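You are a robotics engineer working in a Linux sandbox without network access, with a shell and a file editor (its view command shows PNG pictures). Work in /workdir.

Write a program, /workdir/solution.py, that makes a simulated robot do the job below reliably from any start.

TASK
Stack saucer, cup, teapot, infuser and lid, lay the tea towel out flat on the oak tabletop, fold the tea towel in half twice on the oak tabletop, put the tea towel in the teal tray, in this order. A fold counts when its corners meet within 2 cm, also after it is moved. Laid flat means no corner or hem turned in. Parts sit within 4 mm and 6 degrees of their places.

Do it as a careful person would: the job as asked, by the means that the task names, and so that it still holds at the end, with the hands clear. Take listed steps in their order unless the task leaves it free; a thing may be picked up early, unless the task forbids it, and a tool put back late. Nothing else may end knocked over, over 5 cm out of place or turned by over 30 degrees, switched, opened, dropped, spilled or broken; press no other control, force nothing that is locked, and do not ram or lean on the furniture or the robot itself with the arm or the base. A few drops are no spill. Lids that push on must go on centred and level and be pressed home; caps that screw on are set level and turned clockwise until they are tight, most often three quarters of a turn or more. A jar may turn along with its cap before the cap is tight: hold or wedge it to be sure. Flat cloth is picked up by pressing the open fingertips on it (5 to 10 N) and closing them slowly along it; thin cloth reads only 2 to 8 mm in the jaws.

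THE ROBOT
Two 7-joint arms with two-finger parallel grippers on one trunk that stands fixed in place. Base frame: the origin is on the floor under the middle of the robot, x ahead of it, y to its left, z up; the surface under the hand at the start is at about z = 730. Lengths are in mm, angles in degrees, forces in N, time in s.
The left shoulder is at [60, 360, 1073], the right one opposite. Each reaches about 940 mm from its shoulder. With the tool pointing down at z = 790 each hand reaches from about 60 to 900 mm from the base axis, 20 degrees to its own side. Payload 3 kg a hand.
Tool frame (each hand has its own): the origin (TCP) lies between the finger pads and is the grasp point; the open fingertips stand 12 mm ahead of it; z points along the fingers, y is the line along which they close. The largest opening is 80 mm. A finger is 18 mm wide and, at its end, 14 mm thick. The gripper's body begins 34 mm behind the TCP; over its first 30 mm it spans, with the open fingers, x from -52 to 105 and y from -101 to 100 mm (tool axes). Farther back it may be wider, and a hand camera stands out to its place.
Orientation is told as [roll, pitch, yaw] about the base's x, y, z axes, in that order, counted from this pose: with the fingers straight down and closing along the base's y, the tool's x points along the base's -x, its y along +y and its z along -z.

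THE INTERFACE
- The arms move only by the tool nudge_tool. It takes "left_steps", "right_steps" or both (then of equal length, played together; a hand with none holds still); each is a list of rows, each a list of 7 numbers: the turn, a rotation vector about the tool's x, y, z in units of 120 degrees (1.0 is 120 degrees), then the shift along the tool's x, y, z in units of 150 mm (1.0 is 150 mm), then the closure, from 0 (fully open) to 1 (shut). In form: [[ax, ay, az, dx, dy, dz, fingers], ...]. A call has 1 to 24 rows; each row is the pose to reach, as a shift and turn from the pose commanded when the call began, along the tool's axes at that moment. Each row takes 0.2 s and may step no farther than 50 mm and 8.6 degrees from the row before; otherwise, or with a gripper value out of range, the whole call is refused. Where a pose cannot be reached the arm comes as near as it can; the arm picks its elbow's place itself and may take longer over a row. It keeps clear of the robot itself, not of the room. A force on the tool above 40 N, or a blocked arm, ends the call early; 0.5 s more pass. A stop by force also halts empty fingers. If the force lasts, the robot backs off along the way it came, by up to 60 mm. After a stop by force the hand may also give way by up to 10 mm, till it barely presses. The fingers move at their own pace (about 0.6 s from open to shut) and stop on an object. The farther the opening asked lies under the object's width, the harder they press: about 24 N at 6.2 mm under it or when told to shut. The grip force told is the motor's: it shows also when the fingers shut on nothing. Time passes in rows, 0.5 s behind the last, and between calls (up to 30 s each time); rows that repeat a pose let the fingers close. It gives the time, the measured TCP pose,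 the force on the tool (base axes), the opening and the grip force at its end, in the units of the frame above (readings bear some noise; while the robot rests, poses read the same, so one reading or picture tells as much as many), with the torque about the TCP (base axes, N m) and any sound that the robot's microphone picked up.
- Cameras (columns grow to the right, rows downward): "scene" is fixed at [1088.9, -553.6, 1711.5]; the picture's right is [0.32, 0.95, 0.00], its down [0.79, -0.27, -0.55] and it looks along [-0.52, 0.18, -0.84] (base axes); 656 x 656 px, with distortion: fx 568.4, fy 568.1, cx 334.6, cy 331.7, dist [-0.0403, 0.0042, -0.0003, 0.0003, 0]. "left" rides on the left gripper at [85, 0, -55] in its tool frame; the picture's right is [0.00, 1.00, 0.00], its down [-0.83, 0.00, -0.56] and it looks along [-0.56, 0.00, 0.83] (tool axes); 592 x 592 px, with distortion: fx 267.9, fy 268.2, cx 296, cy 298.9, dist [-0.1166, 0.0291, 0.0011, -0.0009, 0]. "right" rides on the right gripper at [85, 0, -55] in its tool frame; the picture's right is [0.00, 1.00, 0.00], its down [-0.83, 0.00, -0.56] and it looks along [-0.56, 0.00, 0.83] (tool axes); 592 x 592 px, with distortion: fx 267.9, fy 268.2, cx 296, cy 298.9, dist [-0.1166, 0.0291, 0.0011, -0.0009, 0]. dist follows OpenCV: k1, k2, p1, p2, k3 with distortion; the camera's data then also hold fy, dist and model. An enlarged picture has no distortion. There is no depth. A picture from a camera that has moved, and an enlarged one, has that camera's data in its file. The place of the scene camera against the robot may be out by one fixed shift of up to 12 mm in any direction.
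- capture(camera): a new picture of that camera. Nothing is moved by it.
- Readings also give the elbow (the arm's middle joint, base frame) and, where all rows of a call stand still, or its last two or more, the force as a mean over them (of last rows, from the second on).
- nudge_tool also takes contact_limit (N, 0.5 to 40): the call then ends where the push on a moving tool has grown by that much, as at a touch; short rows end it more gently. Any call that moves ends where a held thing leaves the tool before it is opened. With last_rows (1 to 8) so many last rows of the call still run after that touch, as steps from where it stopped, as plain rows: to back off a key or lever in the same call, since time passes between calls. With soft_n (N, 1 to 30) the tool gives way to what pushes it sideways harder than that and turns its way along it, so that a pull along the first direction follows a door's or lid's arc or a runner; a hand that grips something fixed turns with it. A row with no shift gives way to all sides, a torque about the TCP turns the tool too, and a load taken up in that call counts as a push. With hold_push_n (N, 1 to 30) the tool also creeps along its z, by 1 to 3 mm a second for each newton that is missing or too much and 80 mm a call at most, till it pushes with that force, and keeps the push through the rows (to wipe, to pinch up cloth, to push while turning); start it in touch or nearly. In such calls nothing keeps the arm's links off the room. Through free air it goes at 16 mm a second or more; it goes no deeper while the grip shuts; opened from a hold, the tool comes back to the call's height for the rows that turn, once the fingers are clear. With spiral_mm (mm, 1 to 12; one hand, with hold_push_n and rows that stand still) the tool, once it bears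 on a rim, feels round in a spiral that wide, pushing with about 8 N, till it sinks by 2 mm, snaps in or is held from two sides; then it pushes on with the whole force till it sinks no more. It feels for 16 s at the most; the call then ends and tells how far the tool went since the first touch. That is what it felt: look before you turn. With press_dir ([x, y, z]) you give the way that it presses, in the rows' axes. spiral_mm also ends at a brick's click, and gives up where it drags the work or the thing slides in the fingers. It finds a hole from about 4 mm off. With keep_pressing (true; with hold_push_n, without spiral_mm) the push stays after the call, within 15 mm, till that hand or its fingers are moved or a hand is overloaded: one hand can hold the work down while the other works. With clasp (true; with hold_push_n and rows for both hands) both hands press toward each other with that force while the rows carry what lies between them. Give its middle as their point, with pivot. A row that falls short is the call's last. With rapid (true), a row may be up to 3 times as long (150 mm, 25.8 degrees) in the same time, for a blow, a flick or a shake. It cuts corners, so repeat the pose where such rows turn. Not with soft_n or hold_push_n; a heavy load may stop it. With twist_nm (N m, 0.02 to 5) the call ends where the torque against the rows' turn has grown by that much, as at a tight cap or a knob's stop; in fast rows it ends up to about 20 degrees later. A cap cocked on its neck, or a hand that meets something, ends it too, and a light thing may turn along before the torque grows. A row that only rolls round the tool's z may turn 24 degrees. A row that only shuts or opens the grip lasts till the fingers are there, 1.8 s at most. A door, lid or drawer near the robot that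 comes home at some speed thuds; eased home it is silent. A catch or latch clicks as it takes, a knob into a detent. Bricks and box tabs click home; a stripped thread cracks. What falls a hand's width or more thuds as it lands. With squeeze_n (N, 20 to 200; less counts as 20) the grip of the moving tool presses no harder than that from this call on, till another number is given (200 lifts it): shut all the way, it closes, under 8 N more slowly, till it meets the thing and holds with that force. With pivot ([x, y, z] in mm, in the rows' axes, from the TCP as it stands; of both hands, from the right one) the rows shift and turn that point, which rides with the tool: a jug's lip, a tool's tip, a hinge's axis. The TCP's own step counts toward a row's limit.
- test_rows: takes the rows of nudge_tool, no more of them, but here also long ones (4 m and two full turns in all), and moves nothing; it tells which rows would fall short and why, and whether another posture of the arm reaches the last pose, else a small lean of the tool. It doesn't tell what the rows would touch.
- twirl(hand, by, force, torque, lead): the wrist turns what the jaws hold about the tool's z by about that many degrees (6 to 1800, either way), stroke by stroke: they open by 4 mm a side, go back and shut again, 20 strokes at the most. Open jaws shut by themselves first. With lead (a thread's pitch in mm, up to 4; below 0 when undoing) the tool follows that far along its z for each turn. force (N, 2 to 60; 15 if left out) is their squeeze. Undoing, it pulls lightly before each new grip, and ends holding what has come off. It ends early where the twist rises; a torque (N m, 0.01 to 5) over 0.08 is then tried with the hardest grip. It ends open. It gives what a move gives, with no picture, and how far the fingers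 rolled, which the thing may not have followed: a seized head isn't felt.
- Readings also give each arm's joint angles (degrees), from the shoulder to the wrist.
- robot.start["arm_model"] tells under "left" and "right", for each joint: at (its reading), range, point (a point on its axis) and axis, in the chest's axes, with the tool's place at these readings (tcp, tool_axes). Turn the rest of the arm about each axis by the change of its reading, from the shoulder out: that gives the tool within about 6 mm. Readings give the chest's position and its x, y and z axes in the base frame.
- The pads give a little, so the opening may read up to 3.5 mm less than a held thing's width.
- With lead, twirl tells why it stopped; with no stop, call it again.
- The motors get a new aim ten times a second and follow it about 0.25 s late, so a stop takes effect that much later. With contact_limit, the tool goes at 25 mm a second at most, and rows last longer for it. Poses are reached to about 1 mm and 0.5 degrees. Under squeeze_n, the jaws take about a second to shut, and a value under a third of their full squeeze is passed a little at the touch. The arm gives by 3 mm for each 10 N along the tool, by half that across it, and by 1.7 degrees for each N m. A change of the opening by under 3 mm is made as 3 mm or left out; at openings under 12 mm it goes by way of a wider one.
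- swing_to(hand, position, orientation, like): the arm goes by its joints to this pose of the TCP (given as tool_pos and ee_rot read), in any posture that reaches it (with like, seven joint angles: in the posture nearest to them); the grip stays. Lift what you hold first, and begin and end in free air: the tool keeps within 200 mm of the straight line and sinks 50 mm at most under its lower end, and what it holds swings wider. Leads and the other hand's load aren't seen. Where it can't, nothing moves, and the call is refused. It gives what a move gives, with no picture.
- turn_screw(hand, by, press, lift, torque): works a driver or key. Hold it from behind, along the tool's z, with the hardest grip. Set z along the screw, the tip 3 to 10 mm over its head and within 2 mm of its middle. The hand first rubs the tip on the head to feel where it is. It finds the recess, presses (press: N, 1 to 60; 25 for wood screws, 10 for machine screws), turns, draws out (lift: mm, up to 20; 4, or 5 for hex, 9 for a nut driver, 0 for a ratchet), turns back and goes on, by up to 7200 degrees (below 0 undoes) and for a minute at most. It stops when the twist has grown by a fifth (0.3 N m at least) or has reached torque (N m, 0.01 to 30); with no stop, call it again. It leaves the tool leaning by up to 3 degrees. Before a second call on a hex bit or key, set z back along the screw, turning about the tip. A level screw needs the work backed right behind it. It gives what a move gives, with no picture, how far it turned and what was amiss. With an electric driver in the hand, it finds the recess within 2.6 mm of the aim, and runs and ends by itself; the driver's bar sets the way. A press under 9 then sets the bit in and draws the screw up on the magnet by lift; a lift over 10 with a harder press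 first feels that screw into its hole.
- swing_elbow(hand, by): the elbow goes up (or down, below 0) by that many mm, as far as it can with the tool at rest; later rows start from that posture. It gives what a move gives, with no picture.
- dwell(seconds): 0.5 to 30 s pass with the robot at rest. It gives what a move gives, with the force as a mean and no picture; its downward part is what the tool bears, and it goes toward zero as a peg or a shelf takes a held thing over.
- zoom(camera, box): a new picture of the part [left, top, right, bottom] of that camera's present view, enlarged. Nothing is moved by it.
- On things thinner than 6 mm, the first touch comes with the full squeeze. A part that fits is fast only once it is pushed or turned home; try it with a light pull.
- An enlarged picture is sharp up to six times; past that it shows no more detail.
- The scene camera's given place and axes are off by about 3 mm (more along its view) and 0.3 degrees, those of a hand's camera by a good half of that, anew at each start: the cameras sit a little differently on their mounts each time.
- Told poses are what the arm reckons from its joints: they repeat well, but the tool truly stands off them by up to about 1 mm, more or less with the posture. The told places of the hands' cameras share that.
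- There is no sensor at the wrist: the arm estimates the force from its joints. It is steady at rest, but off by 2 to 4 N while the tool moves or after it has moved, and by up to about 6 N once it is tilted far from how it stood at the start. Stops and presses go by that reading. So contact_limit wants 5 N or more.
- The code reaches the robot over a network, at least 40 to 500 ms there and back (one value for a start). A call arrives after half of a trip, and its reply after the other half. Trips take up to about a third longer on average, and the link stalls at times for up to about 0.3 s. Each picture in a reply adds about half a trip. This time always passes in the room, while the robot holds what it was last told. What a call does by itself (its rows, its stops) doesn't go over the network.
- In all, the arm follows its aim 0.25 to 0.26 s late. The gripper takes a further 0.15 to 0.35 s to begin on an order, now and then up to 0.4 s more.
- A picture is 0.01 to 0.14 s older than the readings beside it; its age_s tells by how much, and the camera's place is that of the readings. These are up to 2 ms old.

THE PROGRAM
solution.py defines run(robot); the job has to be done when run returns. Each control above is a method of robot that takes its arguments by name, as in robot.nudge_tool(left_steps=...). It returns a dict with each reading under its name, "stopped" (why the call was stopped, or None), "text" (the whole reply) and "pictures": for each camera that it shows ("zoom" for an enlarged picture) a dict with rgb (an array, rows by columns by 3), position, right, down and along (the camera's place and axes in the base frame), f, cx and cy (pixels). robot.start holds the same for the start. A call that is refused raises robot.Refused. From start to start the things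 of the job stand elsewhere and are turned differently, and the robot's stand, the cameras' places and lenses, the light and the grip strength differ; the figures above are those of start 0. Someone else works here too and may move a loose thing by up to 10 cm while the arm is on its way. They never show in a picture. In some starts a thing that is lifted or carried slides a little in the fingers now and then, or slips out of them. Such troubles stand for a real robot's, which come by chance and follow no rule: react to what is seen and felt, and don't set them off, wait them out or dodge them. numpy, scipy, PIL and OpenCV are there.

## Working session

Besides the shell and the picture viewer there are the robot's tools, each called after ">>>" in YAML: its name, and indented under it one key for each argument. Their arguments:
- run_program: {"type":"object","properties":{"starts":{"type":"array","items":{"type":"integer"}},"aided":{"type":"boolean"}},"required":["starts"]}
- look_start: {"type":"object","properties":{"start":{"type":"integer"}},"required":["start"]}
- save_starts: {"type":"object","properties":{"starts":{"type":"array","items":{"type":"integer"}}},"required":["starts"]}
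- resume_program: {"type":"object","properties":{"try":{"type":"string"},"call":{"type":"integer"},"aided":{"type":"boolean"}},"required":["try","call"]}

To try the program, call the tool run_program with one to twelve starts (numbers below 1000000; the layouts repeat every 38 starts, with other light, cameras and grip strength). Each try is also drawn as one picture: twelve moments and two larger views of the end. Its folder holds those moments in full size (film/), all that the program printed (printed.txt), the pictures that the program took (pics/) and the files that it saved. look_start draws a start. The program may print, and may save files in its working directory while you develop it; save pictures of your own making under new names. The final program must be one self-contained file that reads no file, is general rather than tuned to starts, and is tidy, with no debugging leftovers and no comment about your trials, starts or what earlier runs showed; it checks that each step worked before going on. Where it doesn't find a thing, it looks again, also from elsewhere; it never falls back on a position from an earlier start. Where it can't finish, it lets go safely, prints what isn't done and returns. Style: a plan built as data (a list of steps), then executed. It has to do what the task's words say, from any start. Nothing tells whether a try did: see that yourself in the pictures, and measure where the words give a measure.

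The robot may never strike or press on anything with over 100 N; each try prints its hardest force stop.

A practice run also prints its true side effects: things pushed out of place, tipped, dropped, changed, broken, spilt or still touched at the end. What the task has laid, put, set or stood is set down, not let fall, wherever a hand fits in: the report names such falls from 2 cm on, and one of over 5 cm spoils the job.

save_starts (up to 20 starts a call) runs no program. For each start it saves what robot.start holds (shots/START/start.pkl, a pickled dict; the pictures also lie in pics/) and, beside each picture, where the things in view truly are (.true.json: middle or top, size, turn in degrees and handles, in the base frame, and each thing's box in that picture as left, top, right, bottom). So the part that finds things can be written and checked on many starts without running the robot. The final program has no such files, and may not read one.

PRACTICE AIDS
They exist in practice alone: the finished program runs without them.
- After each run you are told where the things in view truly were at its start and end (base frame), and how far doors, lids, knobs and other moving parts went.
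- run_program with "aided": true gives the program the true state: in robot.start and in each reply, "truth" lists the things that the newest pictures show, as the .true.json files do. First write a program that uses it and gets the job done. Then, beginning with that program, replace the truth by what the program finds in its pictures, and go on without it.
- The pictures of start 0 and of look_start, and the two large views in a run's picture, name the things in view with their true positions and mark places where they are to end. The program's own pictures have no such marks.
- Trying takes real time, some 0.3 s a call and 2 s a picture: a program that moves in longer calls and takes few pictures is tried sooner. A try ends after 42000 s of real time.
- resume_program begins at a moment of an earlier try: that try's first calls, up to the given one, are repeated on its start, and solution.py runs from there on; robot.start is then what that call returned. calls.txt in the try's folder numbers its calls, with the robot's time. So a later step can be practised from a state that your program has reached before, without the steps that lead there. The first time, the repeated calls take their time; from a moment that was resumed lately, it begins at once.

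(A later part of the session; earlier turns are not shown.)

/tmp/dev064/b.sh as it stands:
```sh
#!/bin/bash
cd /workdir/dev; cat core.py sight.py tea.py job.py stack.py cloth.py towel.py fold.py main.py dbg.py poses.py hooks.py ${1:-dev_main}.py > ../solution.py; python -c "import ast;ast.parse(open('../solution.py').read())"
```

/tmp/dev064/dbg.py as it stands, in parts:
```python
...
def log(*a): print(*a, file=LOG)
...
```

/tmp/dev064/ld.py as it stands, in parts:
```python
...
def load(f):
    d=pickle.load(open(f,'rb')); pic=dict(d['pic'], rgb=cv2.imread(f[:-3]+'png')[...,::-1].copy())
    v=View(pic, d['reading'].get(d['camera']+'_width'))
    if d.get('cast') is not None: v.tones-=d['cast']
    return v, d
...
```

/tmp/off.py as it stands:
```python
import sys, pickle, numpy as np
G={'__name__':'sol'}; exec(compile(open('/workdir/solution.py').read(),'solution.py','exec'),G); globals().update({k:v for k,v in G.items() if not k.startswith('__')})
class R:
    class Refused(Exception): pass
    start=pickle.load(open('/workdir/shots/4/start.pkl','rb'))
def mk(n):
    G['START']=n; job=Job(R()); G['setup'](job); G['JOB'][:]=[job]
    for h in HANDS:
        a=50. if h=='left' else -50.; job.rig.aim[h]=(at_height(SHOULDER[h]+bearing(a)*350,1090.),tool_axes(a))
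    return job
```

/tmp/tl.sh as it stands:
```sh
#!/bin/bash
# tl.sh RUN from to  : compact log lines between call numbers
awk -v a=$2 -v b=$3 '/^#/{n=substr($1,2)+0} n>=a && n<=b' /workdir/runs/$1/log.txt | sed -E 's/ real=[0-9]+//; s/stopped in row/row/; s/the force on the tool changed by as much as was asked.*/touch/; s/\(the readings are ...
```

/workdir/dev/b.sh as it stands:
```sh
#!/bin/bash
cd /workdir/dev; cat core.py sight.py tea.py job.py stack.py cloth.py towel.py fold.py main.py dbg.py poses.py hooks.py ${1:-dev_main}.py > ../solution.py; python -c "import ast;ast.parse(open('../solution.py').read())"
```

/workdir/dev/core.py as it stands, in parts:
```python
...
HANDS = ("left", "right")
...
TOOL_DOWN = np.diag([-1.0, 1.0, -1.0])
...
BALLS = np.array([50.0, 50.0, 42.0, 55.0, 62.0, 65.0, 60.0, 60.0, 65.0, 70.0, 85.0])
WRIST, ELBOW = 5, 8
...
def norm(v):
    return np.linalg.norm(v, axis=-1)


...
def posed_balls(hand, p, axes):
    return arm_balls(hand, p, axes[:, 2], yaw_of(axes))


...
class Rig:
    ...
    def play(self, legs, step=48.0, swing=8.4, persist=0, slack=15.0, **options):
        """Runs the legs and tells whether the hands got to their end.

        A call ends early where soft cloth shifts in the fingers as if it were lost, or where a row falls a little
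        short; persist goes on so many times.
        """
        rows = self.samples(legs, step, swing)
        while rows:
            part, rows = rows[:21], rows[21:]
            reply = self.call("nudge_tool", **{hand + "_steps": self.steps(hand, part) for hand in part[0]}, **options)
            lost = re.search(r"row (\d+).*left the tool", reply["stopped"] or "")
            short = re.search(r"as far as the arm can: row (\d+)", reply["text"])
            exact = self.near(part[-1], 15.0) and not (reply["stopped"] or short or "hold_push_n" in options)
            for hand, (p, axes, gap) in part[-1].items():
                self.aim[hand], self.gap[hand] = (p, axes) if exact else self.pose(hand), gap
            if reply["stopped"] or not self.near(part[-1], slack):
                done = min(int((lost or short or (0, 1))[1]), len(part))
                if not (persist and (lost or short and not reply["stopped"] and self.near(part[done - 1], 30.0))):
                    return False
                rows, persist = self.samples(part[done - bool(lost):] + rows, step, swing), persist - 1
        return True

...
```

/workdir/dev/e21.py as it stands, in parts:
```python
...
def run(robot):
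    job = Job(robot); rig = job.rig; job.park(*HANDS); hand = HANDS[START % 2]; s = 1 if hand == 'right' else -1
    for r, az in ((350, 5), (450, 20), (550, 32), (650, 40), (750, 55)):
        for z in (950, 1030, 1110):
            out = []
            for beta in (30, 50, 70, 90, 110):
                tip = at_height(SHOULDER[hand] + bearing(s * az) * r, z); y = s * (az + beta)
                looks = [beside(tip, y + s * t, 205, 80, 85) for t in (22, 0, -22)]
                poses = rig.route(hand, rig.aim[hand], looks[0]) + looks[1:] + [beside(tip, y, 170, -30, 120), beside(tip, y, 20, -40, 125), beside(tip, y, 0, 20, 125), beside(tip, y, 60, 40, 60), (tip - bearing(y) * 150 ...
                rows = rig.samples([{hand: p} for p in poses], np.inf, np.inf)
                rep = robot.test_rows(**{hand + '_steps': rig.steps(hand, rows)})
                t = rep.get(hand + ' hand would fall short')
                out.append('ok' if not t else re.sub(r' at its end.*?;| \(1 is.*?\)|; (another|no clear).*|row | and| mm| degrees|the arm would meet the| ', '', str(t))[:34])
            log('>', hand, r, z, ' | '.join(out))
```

```bash
cd /workdir; S='s/TRUE.*//; s/another posture of the arm reaches the last pose/AP/g; s/the arm would meet the other arm/MEET/g; s/ hand would fall short//g; s/hand out of reach,approached as far as the arm can/SHORT/; s/ F\[[^]]*\]//g'; /tmp/tl.sh 068_start32 122 134 400 | sed -E "$S" | cut -c1-220; echo; /tmp/tl.sh 068_start43 170 178 400 | sed -E "$S" | cut -c1-220;  /tmp/tl.sh 068_start43 447 454 400 | sed -E "$S" | cut -c1-220; echo;  /tmp/tl.sh 068_start0 204 209 400 | sed -E "$S" | cut -c1-220
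```

```text
#122 test_rows   left: row 5 (row 5: MEET; short by 15.0 mm and 0.0 degrees; AP)
>choose lay the fold down 194.91 15.86 ((l [-147.0,-35.0,35.0] -45) (r [-35.0,-147.0,35.0] 135))
#124 L[5] [454.4,-299.3,805.8] [0.2,-9.9,-60.1] w53.6/0 R[5] [533.6,-436.9,805.2] [0.1,-9.9,120.1] w53.9/0 t=239.5 
#125 L[3] [454.6,-299.4,747.7] [0.2,-9.9,-60.1] w19.5/0 R[3] [534.0,-437.0,747.5] [0.2,-10.1,120.1] w19.8/0 t=241.0 
>gathered 
#126 L[2] [454.5,-299.1,756.3] [0.1,-9.9,-60.0] w19.5/0 R[2] [533.4,-437.0,756.7] [0.1,-10.0,120.1] w19.8/0 t=242.1 
#127 L[1] [454.5,-299.1,756.3] [0.1,-9.9,-60.1] w19.5/0 R[1] [533.6,-437.0,756.7] [0.1,-10.0,120.1] w19.8/0 t=243.2 
#128 L[4] [454.5,-299.2,756.3] [0.1,-9.9,-60.1] w0.0/27 R[4] [533.6,-437.0,756.7] [0.1,-10.0,120.1] w0.0/30 t=245.2 
>pinch 1.50 ((3.50 27.40) (3.50 29.50)) 
#129 L[5] [453.7,-297.5,862.7] [-0.1,-7.6,-60.0] w0.0/28 R[5] [533.7,-438.6,885.3] [-0.3,-6.5,119.9] w0.0/30 t=247.0  left SHORT: row 5 (row 5: MEET; short by 23.0 mm and 1.0 degrees)
>convey 
#130 L[20] [518.9,-228.4,848.3] [0.0,-6.6,-45.3] w0.0/27 R[20] [630.4,-344.2,847.0] [0.0,-6.9,135.0] w0.0/29 t=250.1  left SHORT: row 12 (row 12: MEET; short by 4.0 mm and 0.0 degrees)
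#131 L[8] [512.5,-234.5,846.8] [0.0,-6.7,-45.3] w0.0/28 R[8] [615.6,-360.6,842.4] [0.0,-6.9,135.1] w0.0/30 t=251.1  left SHORT: row 1 (row 1: MEET; short by 16.0 mm and 0.0 degrees)
#132 L[8] [506.2,-240.5,844.6] [0.0,-6.6,-45.2] w0.0/27 R[8] [607.4,-368.7,840.3] [0.1,-6.9,135.1] w0.0/29 t=252.1  left SHORT: row 1 (row 1: MEET; short by 11.0 mm and 0.0 degrees)
#133 L[8] [499.8,-247.7,842.4] [0.0,-6.6,-45.2] w0.0/28 R[8] [604.0,-371.5,839.0] [0.1,-6.9,135.1] w0.0/30 t=253.1  left SHORT: row 1 (row 1: MEET; short by 5.0 mm and 0.0 degrees)
#134 L[7] [499.6,-247.9,842.5] [0.0,-6.6,-45.2] w0.0/28 R[7] [600.3,-375.3,838.5] [-0.1,-6.4,135.0] w0.0/29 t=254.0  left SHORT: row 1 (row 1: MEET; short by 20.0 mm and 0.0 degrees)
>convey 
>FAILED fold the tea towel in half again the hands did not get through with the towel 254.00
>STEP lay the tea towel out flat 254.00 256

#170 L[20] [493.0,-1.3,1247.6] [0.2,0.3,-90.8] w0.0/22 R[20] [486.7,-372.5,1246.4] [0.1,-0.1,88.5] w0.0/22 t=330.9  stops so far: 1
>level l:c2@790 r:c2@584 sides[29,58,166,113]
>crown cost (22.89 4463.84) (left) 0.00
#171 swing_elbow   right SHORT: row 1 stops so far: 1
>choose hang the towel by its  22.99 9.61 ((l [-278.0,77.0,62.0] -75) (r [-161.0,-357.0,62.0] 105))
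#172 test_rows   left: row 6 (row 6: MEET; short by 58.0 mm and 4.0 degrees; AP)
>choose hang the towel by its  24.89 15.00 ((l [-278.0,57.0,62.0] -75) (r [-161.0,-377.0,62.0] 105))
#173 test_rows   left: row 6 (row 6: MEET; short by 104.0 mm and 9.0 degrees; AP)
>choose hang the towel by its  25.24 9.61 ((l [-278.0,77.0,62.0] -75) (r [-161.0,-357.0,62.0] 75))
#174 test_rows   left: row 6 (row 6: MEET; short by 58.0 mm and 4.0 degrees; AP)
>choose hang the towel by its  25.24 9.61 ((l [-278.0,77.0,62.0] -75) (r [-161.0,-357.0,62.0] 135))
#176 L[13] [588.2,-302.3,1004.8] [8.2,-18.0,-76.3] w0.0/22 R[13] [681.9,-647.5,1004.6] [0.1,0.0,134.8] w0.0/22 t=337.2  stops so far: 1
>convey 
#177 L[3] [574.7,-253.0,1005.7] [3.3,-7.2,-75.0] w0.0/21 R[3] [695.3,-697.1,1004.6] [0.1,-0.1,134.9] w0.0/22 t=339.3  stops so far: 1
>crown l:c2@440 r:c2@269 sides[29,58,166,113] left 1.0
#178 L[15] [539.5,-267.5,930.4] [2.7,-5.6,-74.9] w0.0/22 R[15] [659.0,-704.5,929.3] [0.1,-0.1,134.9] w0.0/22 t=342.4 STOP row 7 (left hand): the arm was blocked (arm near the other arm); the commanded pose is now the mea
>convey 
>FAILED lay the tea towel out flat the hands did not get through with the towel 342.40
>STEP lay the tea towel out flat 342.40 323
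#447 L[1] [457.2,-361.9,757.3] [-0.1,-20.1,-44.8] w19.8/0 R[1] [570.1,-473.4,756.9] [-0.1,-9.9,135.1] w19.6/0 t=837.6  stops so far: 3
#448 L[4] [457.2,-361.9,757.3] [-0.1,-20.1,-44.8] w0.0/22 R[4] [569.7,-473.6,756.8] [-0.1,-10.0,135.1] w0.0/21 t=839.5  stops so far: 3
>pinch 1.50 ((3.50 22.00) (3.50 21.20)) 
#449 L[5] [456.6,-360.3,886.0] [-1.3,-10.7,-44.8] w0.0/21 R[5] [570.6,-475.4,885.2] [-0.1,-6.9,134.9] w0.0/21 t=841.2  stops so far: 3
>convey 
#450 L[19] [410.5,-358.5,790.1] [0.2,-7.2,-90.2] w0.0/22 R[19] [406.2,-520.6,787.6] [-0.1,-6.8,89.9] w0.0/21 t=845.3  left SHORT: row 17 (row 17: MEET; short by 4.0 mm and 0.0 degrees) stops so far: 3
#451 L[2] [407.2,-358.3,787.2] [0.1,-7.2,-90.2] w0.0/22 R[2] [388.9,-520.4,772.2] [-0.1,-6.8,89.9] w0.0/22 t=846.2  left SHORT: row 1 (row 1: MEET; short by 23.0 mm and 0.0 degrees) stops so far: 3
#452 L[2] [404.3,-358.5,784.4] [-0.3,-6.9,-90.2] w0.0/22 R[2] [380.0,-520.7,763.9] [0.0,-6.8,89.9] w0.0/21 t=847.3  left SHORT: row 1 (row 1: MEET; short by 19.0 mm and 0.0 degrees) stops so far: 3
#453 L[2] [399.6,-358.8,780.9] [-0.3,-6.9,-90.2] w0.0/21 R[2] [376.2,-520.8,761.1] [-0.1,-6.8,89.9] w0.0/21 t=848.1  left SHORT: row 1 (row 1: MEET; short by 16.0 mm and 0.0 degrees) stops so far: 3
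#454 L[2] [396.8,-358.8,778.7] [-0.3,-7.0,-90.2] w0.0/22 R[2] [373.2,-520.6,758.4] [0.4,-7.0,89.9] w0.0/21 t=849.0  left SHORT: row 1 (row 1: MEET; short by 15.0 mm and 0.0 degrees) stops so far: 3
>convey 
>FAILED fold the tea towel in half again the hands did not get through with the towel 849.00
>STEP lay the tea towel out flat 849.00 691

#204 R[11] [484.2,-447.7,1090.3] [0.1,0.2,165.3] w79.6/0 t=419.0 
>
>flat [-73.6,-48.0,0.0] -0.35 [397.4,274.5] [1.7,2.9,42.9,1.5] 29.73 [2.0,2.1,23.9,2.0] 
>FAILED lay the tea towel out flat a corner or hem of the towel is turned in 419.00
>STEP lay the tea towel out flat 419.00 380
>reach 0 86.08 ((l [-241.5,77.2] -70.00 0.08) (r [-260.2,-154.5] 0.00 10.00))
#206 L[21] [463.9,-147.2,901.4] [0.0,0.2,-51.3] w42.0/0 R[21] [330.8,-545.6,850.2] [3.6,7.5,26.2] w41.6/0 t=424.6 
#207 L[8] [319.5,-321.7,801.0] [0.1,0.1,-70.0] w42.0/0 R[8] [300.7,-554.4,806.0] [-0.1,9.9,-0.1] w41.6/0 t=426.9 
#208 L[3] [318.6,-321.1,742.7] [0.1,0.2,-70.0] w14.3/0 R[3] [300.0,-553.7,747.7] [0.2,10.4,0.0] w14.3/0 t=428.6 STOP row 3 (left hand): the force on the tool passed its limit at 40 N 
>CLOSE right 309.50
>gathered 
#209 L[2] [318.8,-321.4,750.5] [0.1,0.2,-70.0] w14.3/0 R[2] [300.0,-554.0,754.4] [0.1,10.3,0.0] w14.3/0 t=429.7  stops so far: 1,the hardest at 40 N
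```

```bash
cd /workdir; bash dev/b.sh; cat > /tmp/meet.py <<'E'
exec(open('/tmp/off.py').read())
import glob,re
out=[]
for f in sorted(glob.glob('/workdir/runs/0[4-7]*/log.txt')):
    P={}; last=None
    for l in open(f):
        if not l.startswith('#'): continue
        for h,p,r in re.findall(r'([LR])\[\d+\] \[([-\d., ]+)\] \[([-\d., ]+)\]',l):
            P[h]=(np.array(eval(p)),Rotation.from_euler('xyz',eval(r),degrees=True).as_matrix()@TOOL_DOWN)
        if 'nudge_tool' in l and len(P)==2 and ('meet the other arm' in l or 'near the other arm' in l):
            n=int(re.search(r'[LR]\[(\d+)\]',l)[1]); m=re.search(r'can: row (\d+)',l)
            a,b=posed_balls('left',*P['L']),posed_balls('right',*P['R'])
            d=norm(a[:,None]-b)-BALLS[:,None]-BALLS; i,j=np.unravel_index(d.argmin(),d.shape)
            key=(f,int(P['L'][0][0]//30),int(P['L'][0][1]//30))
            if key!=last: out.append((int(d.min()),int(i),int(j),f.split('/')[3],l.split()[0],P['L'][0].astype(int).tolist(),P['R'][0].astype(int).tolist(),'blocked' if 'blocked' in l else ''))
            last=key
for o in sorted(out): print(str(o).replace(' ','').replace("'",''))
E
python /tmp/meet.py | tail -50
cat > /tmp/st2.py <<'E'
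import sys,glob,pickle,re,numpy as np
N=['blue-rimmed saucer','wide teacup','little teapot','tea infuser','teapot lid']; A={}
for d in glob.glob('/workdir/runs/06[24]_start*'):
    fs=sorted(glob.glob(d+'/shots/*.pkl'),key=lambda f:int(f.split('/')[-1][:-4])); T=pickle.load(open(fs[-1],'rb'))['truth']
    C=[np.array(T[n]['centre'],float) for n in N]; y=np.radians(T[N[1]]['yaw']); C[1][:2]-=14*np.array([np.cos(y),np.sin(y)])
    L=open(d+'/log.txt').read()
    for k,name in enumerate(('cup','teapot','infuser','lid')):
        m=re.findall(r'plan %s\[.*?\] \([\d.]+ (left|right)'%name,L); off=(C[k+1]-C[k])[:2]
        s=re.findall(r'seated %s\[.*?t\d+\] \[([-\d., ]+)\]'%name,L)
        if not m or np.linalg.norm(off)>6: continue
        o=C[k][:2]-np.array([60,360 if m[-1]=='left' else -360]); o/=np.linalg.norm(o); R=np.array([o,[-o[1],o[0]]])
        A.setdefault((name,m[-1]),[]).append([*R@off,*off,*(np.array(eval(s[-1]))[:2]-off)])
for k,v in sorted(A.items()): v=np.array(v); print(k,len(v),'out,side,x,y, seen-true',v.mean(0).round(1),v.std(0).round(1))
E
python /tmp/st2.py
```

```text
(34,4,10,062_start488,#221,[235,-322,839],[232,-558,858],)
(37,4,5,068_start32,#132,[506,-240,844],[607,-368,840],)
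(39,4,10,068_start32,#260,[197,-268,779],[196,-575,805],)
(41,1,5,068_start8,#514,[327,-361,834],[488,-406,754],)
(41,4,5,064_start540,#549,[258,-404,798],[258,-563,817],)
(41,4,5,068_start32,#417,[454,-298,870],[534,-439,885],)
(43,4,5,067_start32,#364,[453,-297,876],[534,-439,884],)
(43,4,5,068_start32,#129,[453,-297,862],[533,-438,885],)
(44,4,10,067_start32,#242,[312,-311,845],[490,-366,753],)
(45,4,10,067_start32,#441,[220,-255,843],[221,-565,858],)
(46,4,10,064_start532,#505,[239,-289,847],[238,-608,856],)
(46,4,10,068_start32,#351,[205,-275,770],[204,-521,776],)
(47,4,10,064_start532,#242,[248,-335,821],[283,-628,1089],)
(47,4,10,067_start32,#298,[221,-257,830],[221,-563,857],)
(47,4,10,067_start8,#283,[323,-362,817],[284,-627,1089],)
(50,0,10,040_start0,#80,[220,-309,868],[547,-406,744],)
(50,4,10,063_start494,#204,[238,-298,809],[236,-605,830],)
(51,4,10,068_start8,#282,[224,-295,779],[224,-600,779],blocked)
(54,4,5,068_start0,#248,[276,-344,836],[274,-576,843],)
(54,4,5,068_start43,#86,[303,-345,826],[305,-574,824],blocked)
(55,5,4,062_start463,#239,[680,-19,807],[525,-67,805],)
(56,4,10,064_start536,#421,[331,-318,866],[285,-629,1089],)
(60,4,5,068_start43,#115,[384,-359,769],[371,-520,756],)
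(60,4,5,068_start43,#450,[410,-358,790],[406,-520,787],)
(63,2,5,064_start534,#241,[417,-29,827],[594,-213,746],)
(65,0,3,064_start561,#225,[671,176,1133],[797,35,1140],)
(65,4,5,068_start43,#113,[430,-359,804],[424,-521,801],)
(73,4,10,067_start8,#193,[361,-361,862],[284,-627,1088],)
(76,4,5,064_start532,#540,[393,-305,956],[386,-529,956],)
(76,4,10,064_start564,#932,[231,-248,798],[227,-484,805],)
(80,4,5,062_start460,#215,[293,-297,857],[292,-540,838],)
(80,4,9,042_start4,#61,[256,-270,865],[709,-386,830],)
(81,0,5,042_start10,#95,[473,-30,949],[491,-200,756],)
(81,1,2,068_start8,#279,[252,-326,800],[246,-569,792],)
(82,1,2,068_start8,#278,[324,-325,879],[316,-570,873],)
(104,1,0,064_start564,#502,[310,-271,892],[293,-525,872],)
(131,5,10,067_start8,#394,[356,-352,815],[460,-793,806],)
(132,5,10,068_start8,#260,[356,-357,801],[457,-798,790],)
(137,5,10,067_start8,#331,[362,-350,821],[457,-793,805],)
(140,5,10,068_start43,#226,[357,-314,854],[503,-739,832],)
(182,0,1,064_start532,#621,[417,-239,1409],[354,-455,1319],)
(191,0,6,064_start532,#619,[416,-240,1415],[358,-454,1306],)
(206,4,7,068_start43,#331,[435,-292,867],[549,-731,865],)
(211,4,7,068_start43,#275,[454,-288,879],[551,-730,865],)
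(211,4,7,068_start43,#276,[445,-291,874],[540,-734,858],)
(217,4,7,068_start43,#272,[515,-272,915],[634,-709,915],)
(220,4,7,068_start43,#178,[539,-267,930],[659,-704,929],blocked)
(221,4,7,068_start43,#273,[507,-273,910],[613,-715,904],)
(224,4,7,068_start43,#329,[517,-271,912],[617,-713,905],)
(225,4,7,068_start43,#330,[509,-273,908],[605,-716,899],)
('cup', 'left') 11 out,side,x,y, seen-true [-0.2  0.  -0.2  0.1  0.2 -0. ] [0.7 1.2 0.7 1.2 0.8 0.7]
('cup', 'right') 13 out,side,x,y, seen-true [-0.1 -0.1 -0.1 -0.2  1.6  0.7] [1.6 0.7 1.2 1.3 2.4 1.7]
('infuser', 'left') 15 out,side,x,y, seen-true [ 0.1 -0.2 -0.1 -0.3 -0.   0.1] [1.  0.8 1.  0.9 0.9 0.7]
('infuser', 'right') 8 out,side,x,y, seen-true [-0.1 -0.7  0.4 -0.6  0.1  0.3] [0.7 1.  0.5 1.1 0.9 0.5]
('lid', 'left') 15 out,side,x,y, seen-true [-0.2 -0.1 -0.1  0.   0.1 -0.3] [0.6 0.5 0.6 0.5 0.9 0.7]
('lid', 'right') 7 out,side,x,y, seen-true [ 0.4  0.2  0.   0.4 -0.4 -0.5] [0.7 0.6 0.5 0.7 1.1 0.7]
('teapot', 'left') 16 out,side,x,y, seen-true [-0.3 -0.2 -0.4  0.1 -0.  -0.2] [0.9 1.  1.1 0.7 0.7 0.9]
('teapot', 'right') 7 out,side,x,y, seen-true [-0.3 -0.5  0.  -0.6 -0.4 -0.2] [0.9 0.7 1.1 0.4 0.3 0.7]
```

```bash
cd /workdir; cat > /tmp/meet2.py <<'E'
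exec(open('/tmp/off.py').read())
import glob,re
D=[];M=[]
for f in sorted(glob.glob('/workdir/runs/06[0-8]*/log.txt')):
    P={}
    for l in open(f):
        if not l.startswith('#'): continue
        for h,p,r in re.findall(r'([LR])\[\d+\] \[([-\d., ]+)\] \[([-\d., ]+)\]',l):
            P[h]=(np.array(eval(p)),Rotation.from_euler('xyz',eval(r),degrees=True).as_matrix()@TOOL_DOWN)
        if 'nudge_tool' in l and len(P)==2:
            a,b=posed_balls('left',*P['L']),posed_balls('right',*P['R'])
            d=norm(a[:,None]-b)-BALLS[:,None]-BALLS
            if d.min()<110: D.append(d); M.append('other arm' in l)
D=np.array(D);M=np.array(M); print(len(D),M.sum())
np.set_printoptions(linewidth=200)
print('2nd percentile of gaps where nothing met'); print(np.sort(D[~M],0)[8].astype(int))
for i,j in ((4,5),(5,4),(4,10),(5,5),(4,4)):
    print((i,j),[(a,int((M&(D[:,i,j]>=a)&(D[:,i,j]<a+10)).sum()),int(((D[:,i,j]>=a)&(D[:,i,j]<a+10)).sum())) for a in range(20,100,10)])
E
python /tmp/meet2.py
```

```text
2064 83
2nd percentile of gaps where nothing met
[[ 80  51  59  63  70  73 125 180 246 161  79]
 [ 65  64  49  72  93  37  96 104 154 184  89]
 [ 55  54 114  51  88  43  86 123 212 224 128]
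 [ 76  63  51  68  58  45  89 138 185 172  55]
 [ 99  68  92  68  34  20  36  92 157  96  29]
 [ 79  53  57  39  32  97 103 139 198 122  58]
 [101  95 115  72  29 105 150 195 222 153 109]
 [169 188 224 161 102 158 169 205 263 211 192]
 [261 286 315 249 207 245 232 242 274 273 287]
 [307 323 319 269 204 197 201 231 309 403 418]
 [216 179 184 140 117 121 174 260 361 448 550]]
(4, 5) [(20, 1, 8), (30, 8, 14), (40, 4, 8), (50, 2, 62), (60, 12, 123), (70, 1, 171), (80, 2, 207), (90, 0, 172)]
(5, 4) [(20, 0, 3), (30, 0, 19), (40, 0, 25), (50, 1, 43), (60, 0, 2), (70, 0, 54), (80, 0, 22), (90, 0, 6)]
(4, 10) [(20, 0, 9), (30, 12, 14), (40, 14, 39), (50, 7, 111), (60, 1, 90), (70, 3, 187), (80, 1, 65), (90, 2, 40)]
(5, 5) [(20, 0, 0), (30, 0, 0), (40, 0, 0), (50, 0, 0), (60, 0, 0), (70, 0, 0), (80, 0, 1), (90, 4, 15)]
(4, 4) [(20, 0, 5), (30, 0, 8), (40, 0, 0), (50, 0, 0), (60, 0, 21), (70, 0, 103), (80, 30, 95), (90, 7, 87)]
```

```bash
cd /workdir; cat > /tmp/o3.py <<'E'
exec(open('/tmp/off.py').read())
import glob,re
rows=[]
for d in sorted(glob.glob('/workdir/runs/064_*')):
    L=open(d+'/log.txt').read().split('\n'); n=0
    for l in L:
        if l.startswith('#'): n=int(l.split()[0][1:])
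        if l.startswith('   > air') or l.startswith('   > share') or l.startswith('   > tips'):
            for k in range(n,n-4,-1):
                try: r=pickle.load(open(d+'/shots/%03d.pkl'%k,'rb'))['reading']; break
                except Exception: r=None
            if r is None: continue
            o=[]
            for h in HANDS:
                p=np.array(r[h+'_tool_pos']); a=Rotation.from_euler('xyz',r[h+'_ee_rot'],degrees=True).as_matrix()@TOOL_DOWN
                o+= [int(r[h+'_joint angles'][2]), int(norm(r[h+'_elbow']-posed_balls(h,p,a)[ELBOW]))]
            rows.append((l.split()[1],d.split('start')[1],n,*o))
for k in ('air','tips','share'):
    A=np.array([r[3:] for r in rows if r[0]==k]); print(k,len(A),'|j3| L,dev L,|j3| R,dev R percentiles 50/80/95/100',np.percentile(np.abs(A),[50,80,95,100],axis=0).astype(int).T.tolist())
print([r for r in rows if r[0]=='share' and max(r[4],r[6])>100])
E
python /tmp/o3.py; S='s/TRUE.*//; s/another posture of the arm reaches the last pose/AP/g; s/the arm would meet the other arm/MEET/g; s/ hand would fall short//g; s/hand out of reach,approached as far as the arm can/SHORT/; s/ F\[[^]]*\]//g; s/stops so far.*//'; /tmp/tl.sh 068_start43 151 170 400 | sed -E "$S" | cut -c1-170
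```

```text
air 61 |j3| L,dev L,|j3| R,dev R percentiles 50/80/95/100 [[38, 102, 123, 135], [35, 76, 118, 290], [29, 50, 94, 104], [32, 110, 261, 393]]
tips 36 |j3| L,dev L,|j3| R,dev R percentiles 50/80/95/100 [[38, 140, 141, 144], [59, 113, 161, 205], [18, 53, 114, 134], [40, 65, 182, 196]]
share 28 |j3| L,dev L,|j3| R,dev R percentiles 50/80/95/100 [[31, 100, 144, 157], [89, 167, 176, 178], [16, 39, 118, 127], [38, 85, 214, 269]]
[('share', '532', 300, 58, 174, -6, 13), ('share', '532', 503, 49, 147, 13, 30), ('share', '533', 349, 16, 51, 118, 237), ('share', '534', 366, 45, 167, -14, 45), ('share', '539', 298, 145, 103, 4, 24), ('share', '539', 304, 129, 168, 28, 15), ('share', '540', 306, 58, 169, -1, 10), ('share', '540', 626, 17, 47, 66, 269), ('share', '547', 202, 129, 178, 43, 92), ('share', '561', 268, 144, 122, -3, 12), ('share', '561', 306, 47, 178, 14, 45), ('share', '564', 225, 42, 134, -24, 37), ('share', '564', 424, 26, 82, -127, 114), ('share', '564', 436, 43, 169, -119, 172), ('share', '564', 545, 143, 120, -117, 174)]
#151 R[11] [541.7,-699.9,1090.1] [-0.3,0.1,135.0] w79.9/0 t=293.4  
>
>tray [-100.1,-71.6] [101.1,72.0] [141.8,199.5] [1.5,2.4,1.8,2.2] 0.90 
>DONE 293.40
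>VARIANT A
>STEP lay the tea towel out flat 293.40 282
>reach 0 54.32 ((r [-133.8,-360.7] -268.09 0.08))
#153 R[9] [476.8,-760.9,803.6] [-0.4,0.1,91.9] w41.8/0 t=296.4  
#154 R[3] [477.9,-760.6,746.4] [-0.2,0.1,92.0] w13.6/0 t=297.6  
>gathered 
#155 R[2] [477.5,-760.2,752.4] [-0.3,0.1,92.0] w13.6/0 t=298.7  
#156 R[1] [477.7,-760.3,752.4] [-0.3,0.1,92.0] w13.6/0 t=299.6  
#157 R[4] [477.6,-760.3,752.5] [-0.3,0.1,92.0] w0.0/22 t=302.1  
>pinch 0.00 ((3.50 22.40)) 
#158 swing_elbow   
>station right 0 26.27 [-120.0,220.0,390.0]
#160 R[21] [487.6,-384.5,1386.0] [-0.1,0.0,133.2] w0.0/22 t=308.8  
#161 R[8] [493.8,-181.1,1576.2] [-23.2,22.5,154.2] w0.0/22 t=311.1  
>convey 
#163 L[21] [584.5,128.5,1213.4] [-53.7,-65.9,-55.0] w80.1/0 t=316.1  
#164 L[4] [572.3,17.4,1230.8] [-0.4,-85.1,-112.4] w80.1/0 t=317.6  
>look LOW3[893,-538,664] next+67
#165 L[4] [491.9,34.5,1230.5] [2.8,-84.9,-93.5] w80.1/0 t=319.1  
>look LOW3[893,-538,664] next+67
#166 L[4] [411.6,20.4,1231.1] [0.4,-85.2,-69.2] w80.1/0 t=320.5  
>look LOW3[893,-538,664] next+67
>lowest [488.0,-193.9,1126.0] LOW3[893,-538,664] next+67 True length 450.22
#168 L[9] [487.1,-178.9,1086.2] [179.8,-55.0,88.9] w80.1/0 t=323.4  
#169 L[5] [486.8,-193.9,1146.5] [179.9,-55.1,88.8] w0.0/22 t=326.3  
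>air 0.00 3.50 l:c2@601 r:c2@930 sides[29,58,166,113] 
#170 L[20] [493.0,-1.3,1247.6] [0.2,0.3,-90.8] w0.0/22 R[20] [486.7,-372.5,1246.4] [0.1,-0.1,88.5] w0.0/22 t=330.9  
>level l:c2@790 r:c2@584 sides[29,58,166,113]
>crown cost (22.89 4463.84) (left) 0.00
```

```bash
cd /workdir; S='s/TRUE.*//; s/another posture of the arm reaches the last pose/AP/g; s/the arm would meet the other arm/MEET/g; s/ hand would fall short//g; s/hand out of reach,approached as far as the arm can/SHORT/; s/ F\[[^]]*\]//g; s/stops so far.*//; s/ degrees//g; s/\.0//g'; /tmp/tl.sh 068_start8 203 216 400 | sed -E "$S" | cut -c1-150 | tail -12; echo;  /tmp/tl.sh 068_start8 429 448 400 | sed -E "$S" | cut -c1-150 | head -24; echo; /tmp/tl.sh 068_start32 198 220 400 | sed -E "$S" | cut -c1-150 | head -22
```

```text
#208 R[4] [421.4,-419.6,835.4] [0.2,9.9,-14.9] w80/0 t=395.7 
#210 R[9] [421.1,-419.7,1090.1] [0.3,-0.3,-15.1] w80/0 t=398.4 
#211 R[11] [420.8,-419.5,1090.3] [-0.2,0.2,165] w80/0 t=401.2 
>
>ends ([-63.8,-40.6,0] [-216.7,0,0]) 
#213 R[21] [330.8,-586,1089.8] [0,-0.1,3.5] w80/0 t=406.5 
#214 R[8] [284.2,-627.7,1089.6] [0,-0.2,-50.3] w80/0 t=408.7 
#215 test_rows   left: row 4,5,8 (row 4: MEET; short by 37 mm and 2; no clear posture reaches the last pose from here; it does with the tool turned by
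#216 test_rows   left: row 8 (row 8: MEET; short by 9 mm and 0; no clear posture reaches the last pose from here; it does with the tool turned by [-14
>FAILED fold the tea towel in half again the hands do not get to the towel 408.70
>STEP lay the tea towel out flat 408.70 374
>reach 0 193 ((r [-41.9,84.1] 75.32 08))

#430 R[5] [478.9,-422.3,803.8] [0.1,-9.8,146.9] w42/0 t=791.9  
#431 R[3] [479,-421.5,746.3] [0.2,-9.9,146.9] w13.7/0 t=793.1  
>CLOSE right 422.24
>gathered 
#432 R[2] [478.9,-422.2,753.7] [0.2,-9.9,146.9] w13.7/0 t=794.1  
#433 R[1] [479,-422.2,753.7] [0.2,-9.9,146.9] w13.7/0 t=794.9  
#434 R[4] [479,-422.2,753.7] [0.2,-9.9,146.9] w0/20 t=797.9  
>pinch 00 ((3.50 20.50)) 
>choose spread the towel 23.67 17.70 ((l [-330,69,40] -173) (r [-330,-165,40] 48))
#435 test_rows   left: row 2 (row 2: MEET; short by 10 mm and 0; AP)
>choose spread the towel 255 21.84 ((l [-318,69,40] -173) (r [-318,-165,40] 78))
#436 test_rows   left: row 2 (row 2: MEET; short by 10 mm and 0; AP)
>choose spread the towel 28.69 17.70 ((l [-318,69,40] -173) (r [-318,-165,40] 48))
#437 test_rows   left: row 2 (row 2: MEET; short by 10 mm and 0; AP)
>choose spread the towel 30.58 22.96 ((l [-330,57,40] -173) (r [-330,-177,40] 48))
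#438 test_rows   left: row 2 (row 2: MEET; short by 10 mm and 0; AP)
>choose spread the towel 33.52 21.97 ((l [-318,57,40] -173) (r [-318,-177,40] 78))
#439 test_rows   left: row 2 (row 2: MEET; short by 10 mm and 0; AP)
>choose spread the towel 34.42 21.71 ((l [-306,69,40] -173) (r [-306,-165,40] 78))
#440 test_rows   left: row 2 (row 2: MEET; short by 10 mm and 0; AP)
>choose spread the towel 37.24 29.18 ((l [-306,57,40] -173) (r [-306,-177,40] 78))
#441 test_rows   left: row 2 (row 2: MEET; short by 10 mm and 0; AP)
>choose spread the towel 39.49 25.65 ((l [-318,81,40] -173) (r [-318,-153,40] 108))
#442 test_rows   left: row 2 (row 2: MEET; short by 10 mm and 0; AP)

#198 R[4] [495.1,-439.3,752.7] [0.2,-0.1,56.1] w0/30 t=378.4 
>pinch 00 ((3.50 29.60)) 
>choose spread the towel 1087 8.67 ((l [-282,57,40] -134) (r [-282,-177,40] 101))
#200 L[14] [634.1,-315.6,1155.6] [45.5,-13.9,-140.8] w0/30 R[14] [634.2,-504.1,1156.1] [-3.8,-18.2,102.3] w0/30 t=382.6 
>convey 
#201 L[3] [633.7,-285.6,1155.5] [35.9,-2,-135.5] w0/29 R[3] [633.8,-534.3,1156.1] [-0.2,0,101.4] w0/30 t=384 
>edge l:c2@459 r:c1@421 sides[53,115,21,65] left -00 (-44 -168)
#202 L[21] [261.5,-288.7,814.8] [0.1,0.2,-134.7] w0/29 R[21] [261.7,-531.4,814.6] [11.2,-14.3,100] w0/29 t=389 
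#203 L[2] [229.6,-288.2,768.9] [0,0.1,-134.7] w0/30 R[2] [229.5,-531,769.7] [11.1,-16.6,99.6] w0/29 t=390.9 
>convey 
>share 2000 
#204 L[17] [633.4,-289.1,1154.1] [35.9,-1.8,-135.7] w0/30 R[17] [633.5,-530.6,1155.3] [-0.2,0,101.3] w0/29 t=395.9 
>convey 
>choose spread the towel 124.91 14.11 ((l [-294,69,40] -14) (r [-294,-165,40] 101))
#206 L[16] [621.3,-289,1154.9] [-27.1,-26.7,-8.3] w0/30 R[16] [622.2,-506.8,1155.2] [-1.5,-7.8,101.4] w0/30 t=401.2 
>convey 
#207 L[1] [621.6,-273.2,1155.8] [-19.2,-26.4,-10.5] w0/30 R[1] [621.9,-522,1156.3] [0.1,0.1,101.3] w0/30 t=402.3 
>edge l:c2@466 r:c1@425 sides[53,115,21,65] left 1500 (75 -168)
#208 L[21] [249.8,-275.9,815.1] [0.1,-0.3,-14.8] w0/29 R[21] [250,-519.3,814.5] [13.7,-16.9,99.4] w0/30 t=407.3 
#209 L[2] [216.4,-276.8,769.2] [0.1,-0.2,-14.9] w0/29 R[2] [217.7,-519.6,769.3] [13.7,-19.7,99] w0/30 t=408.6 
>convey 
>share 2000 
```

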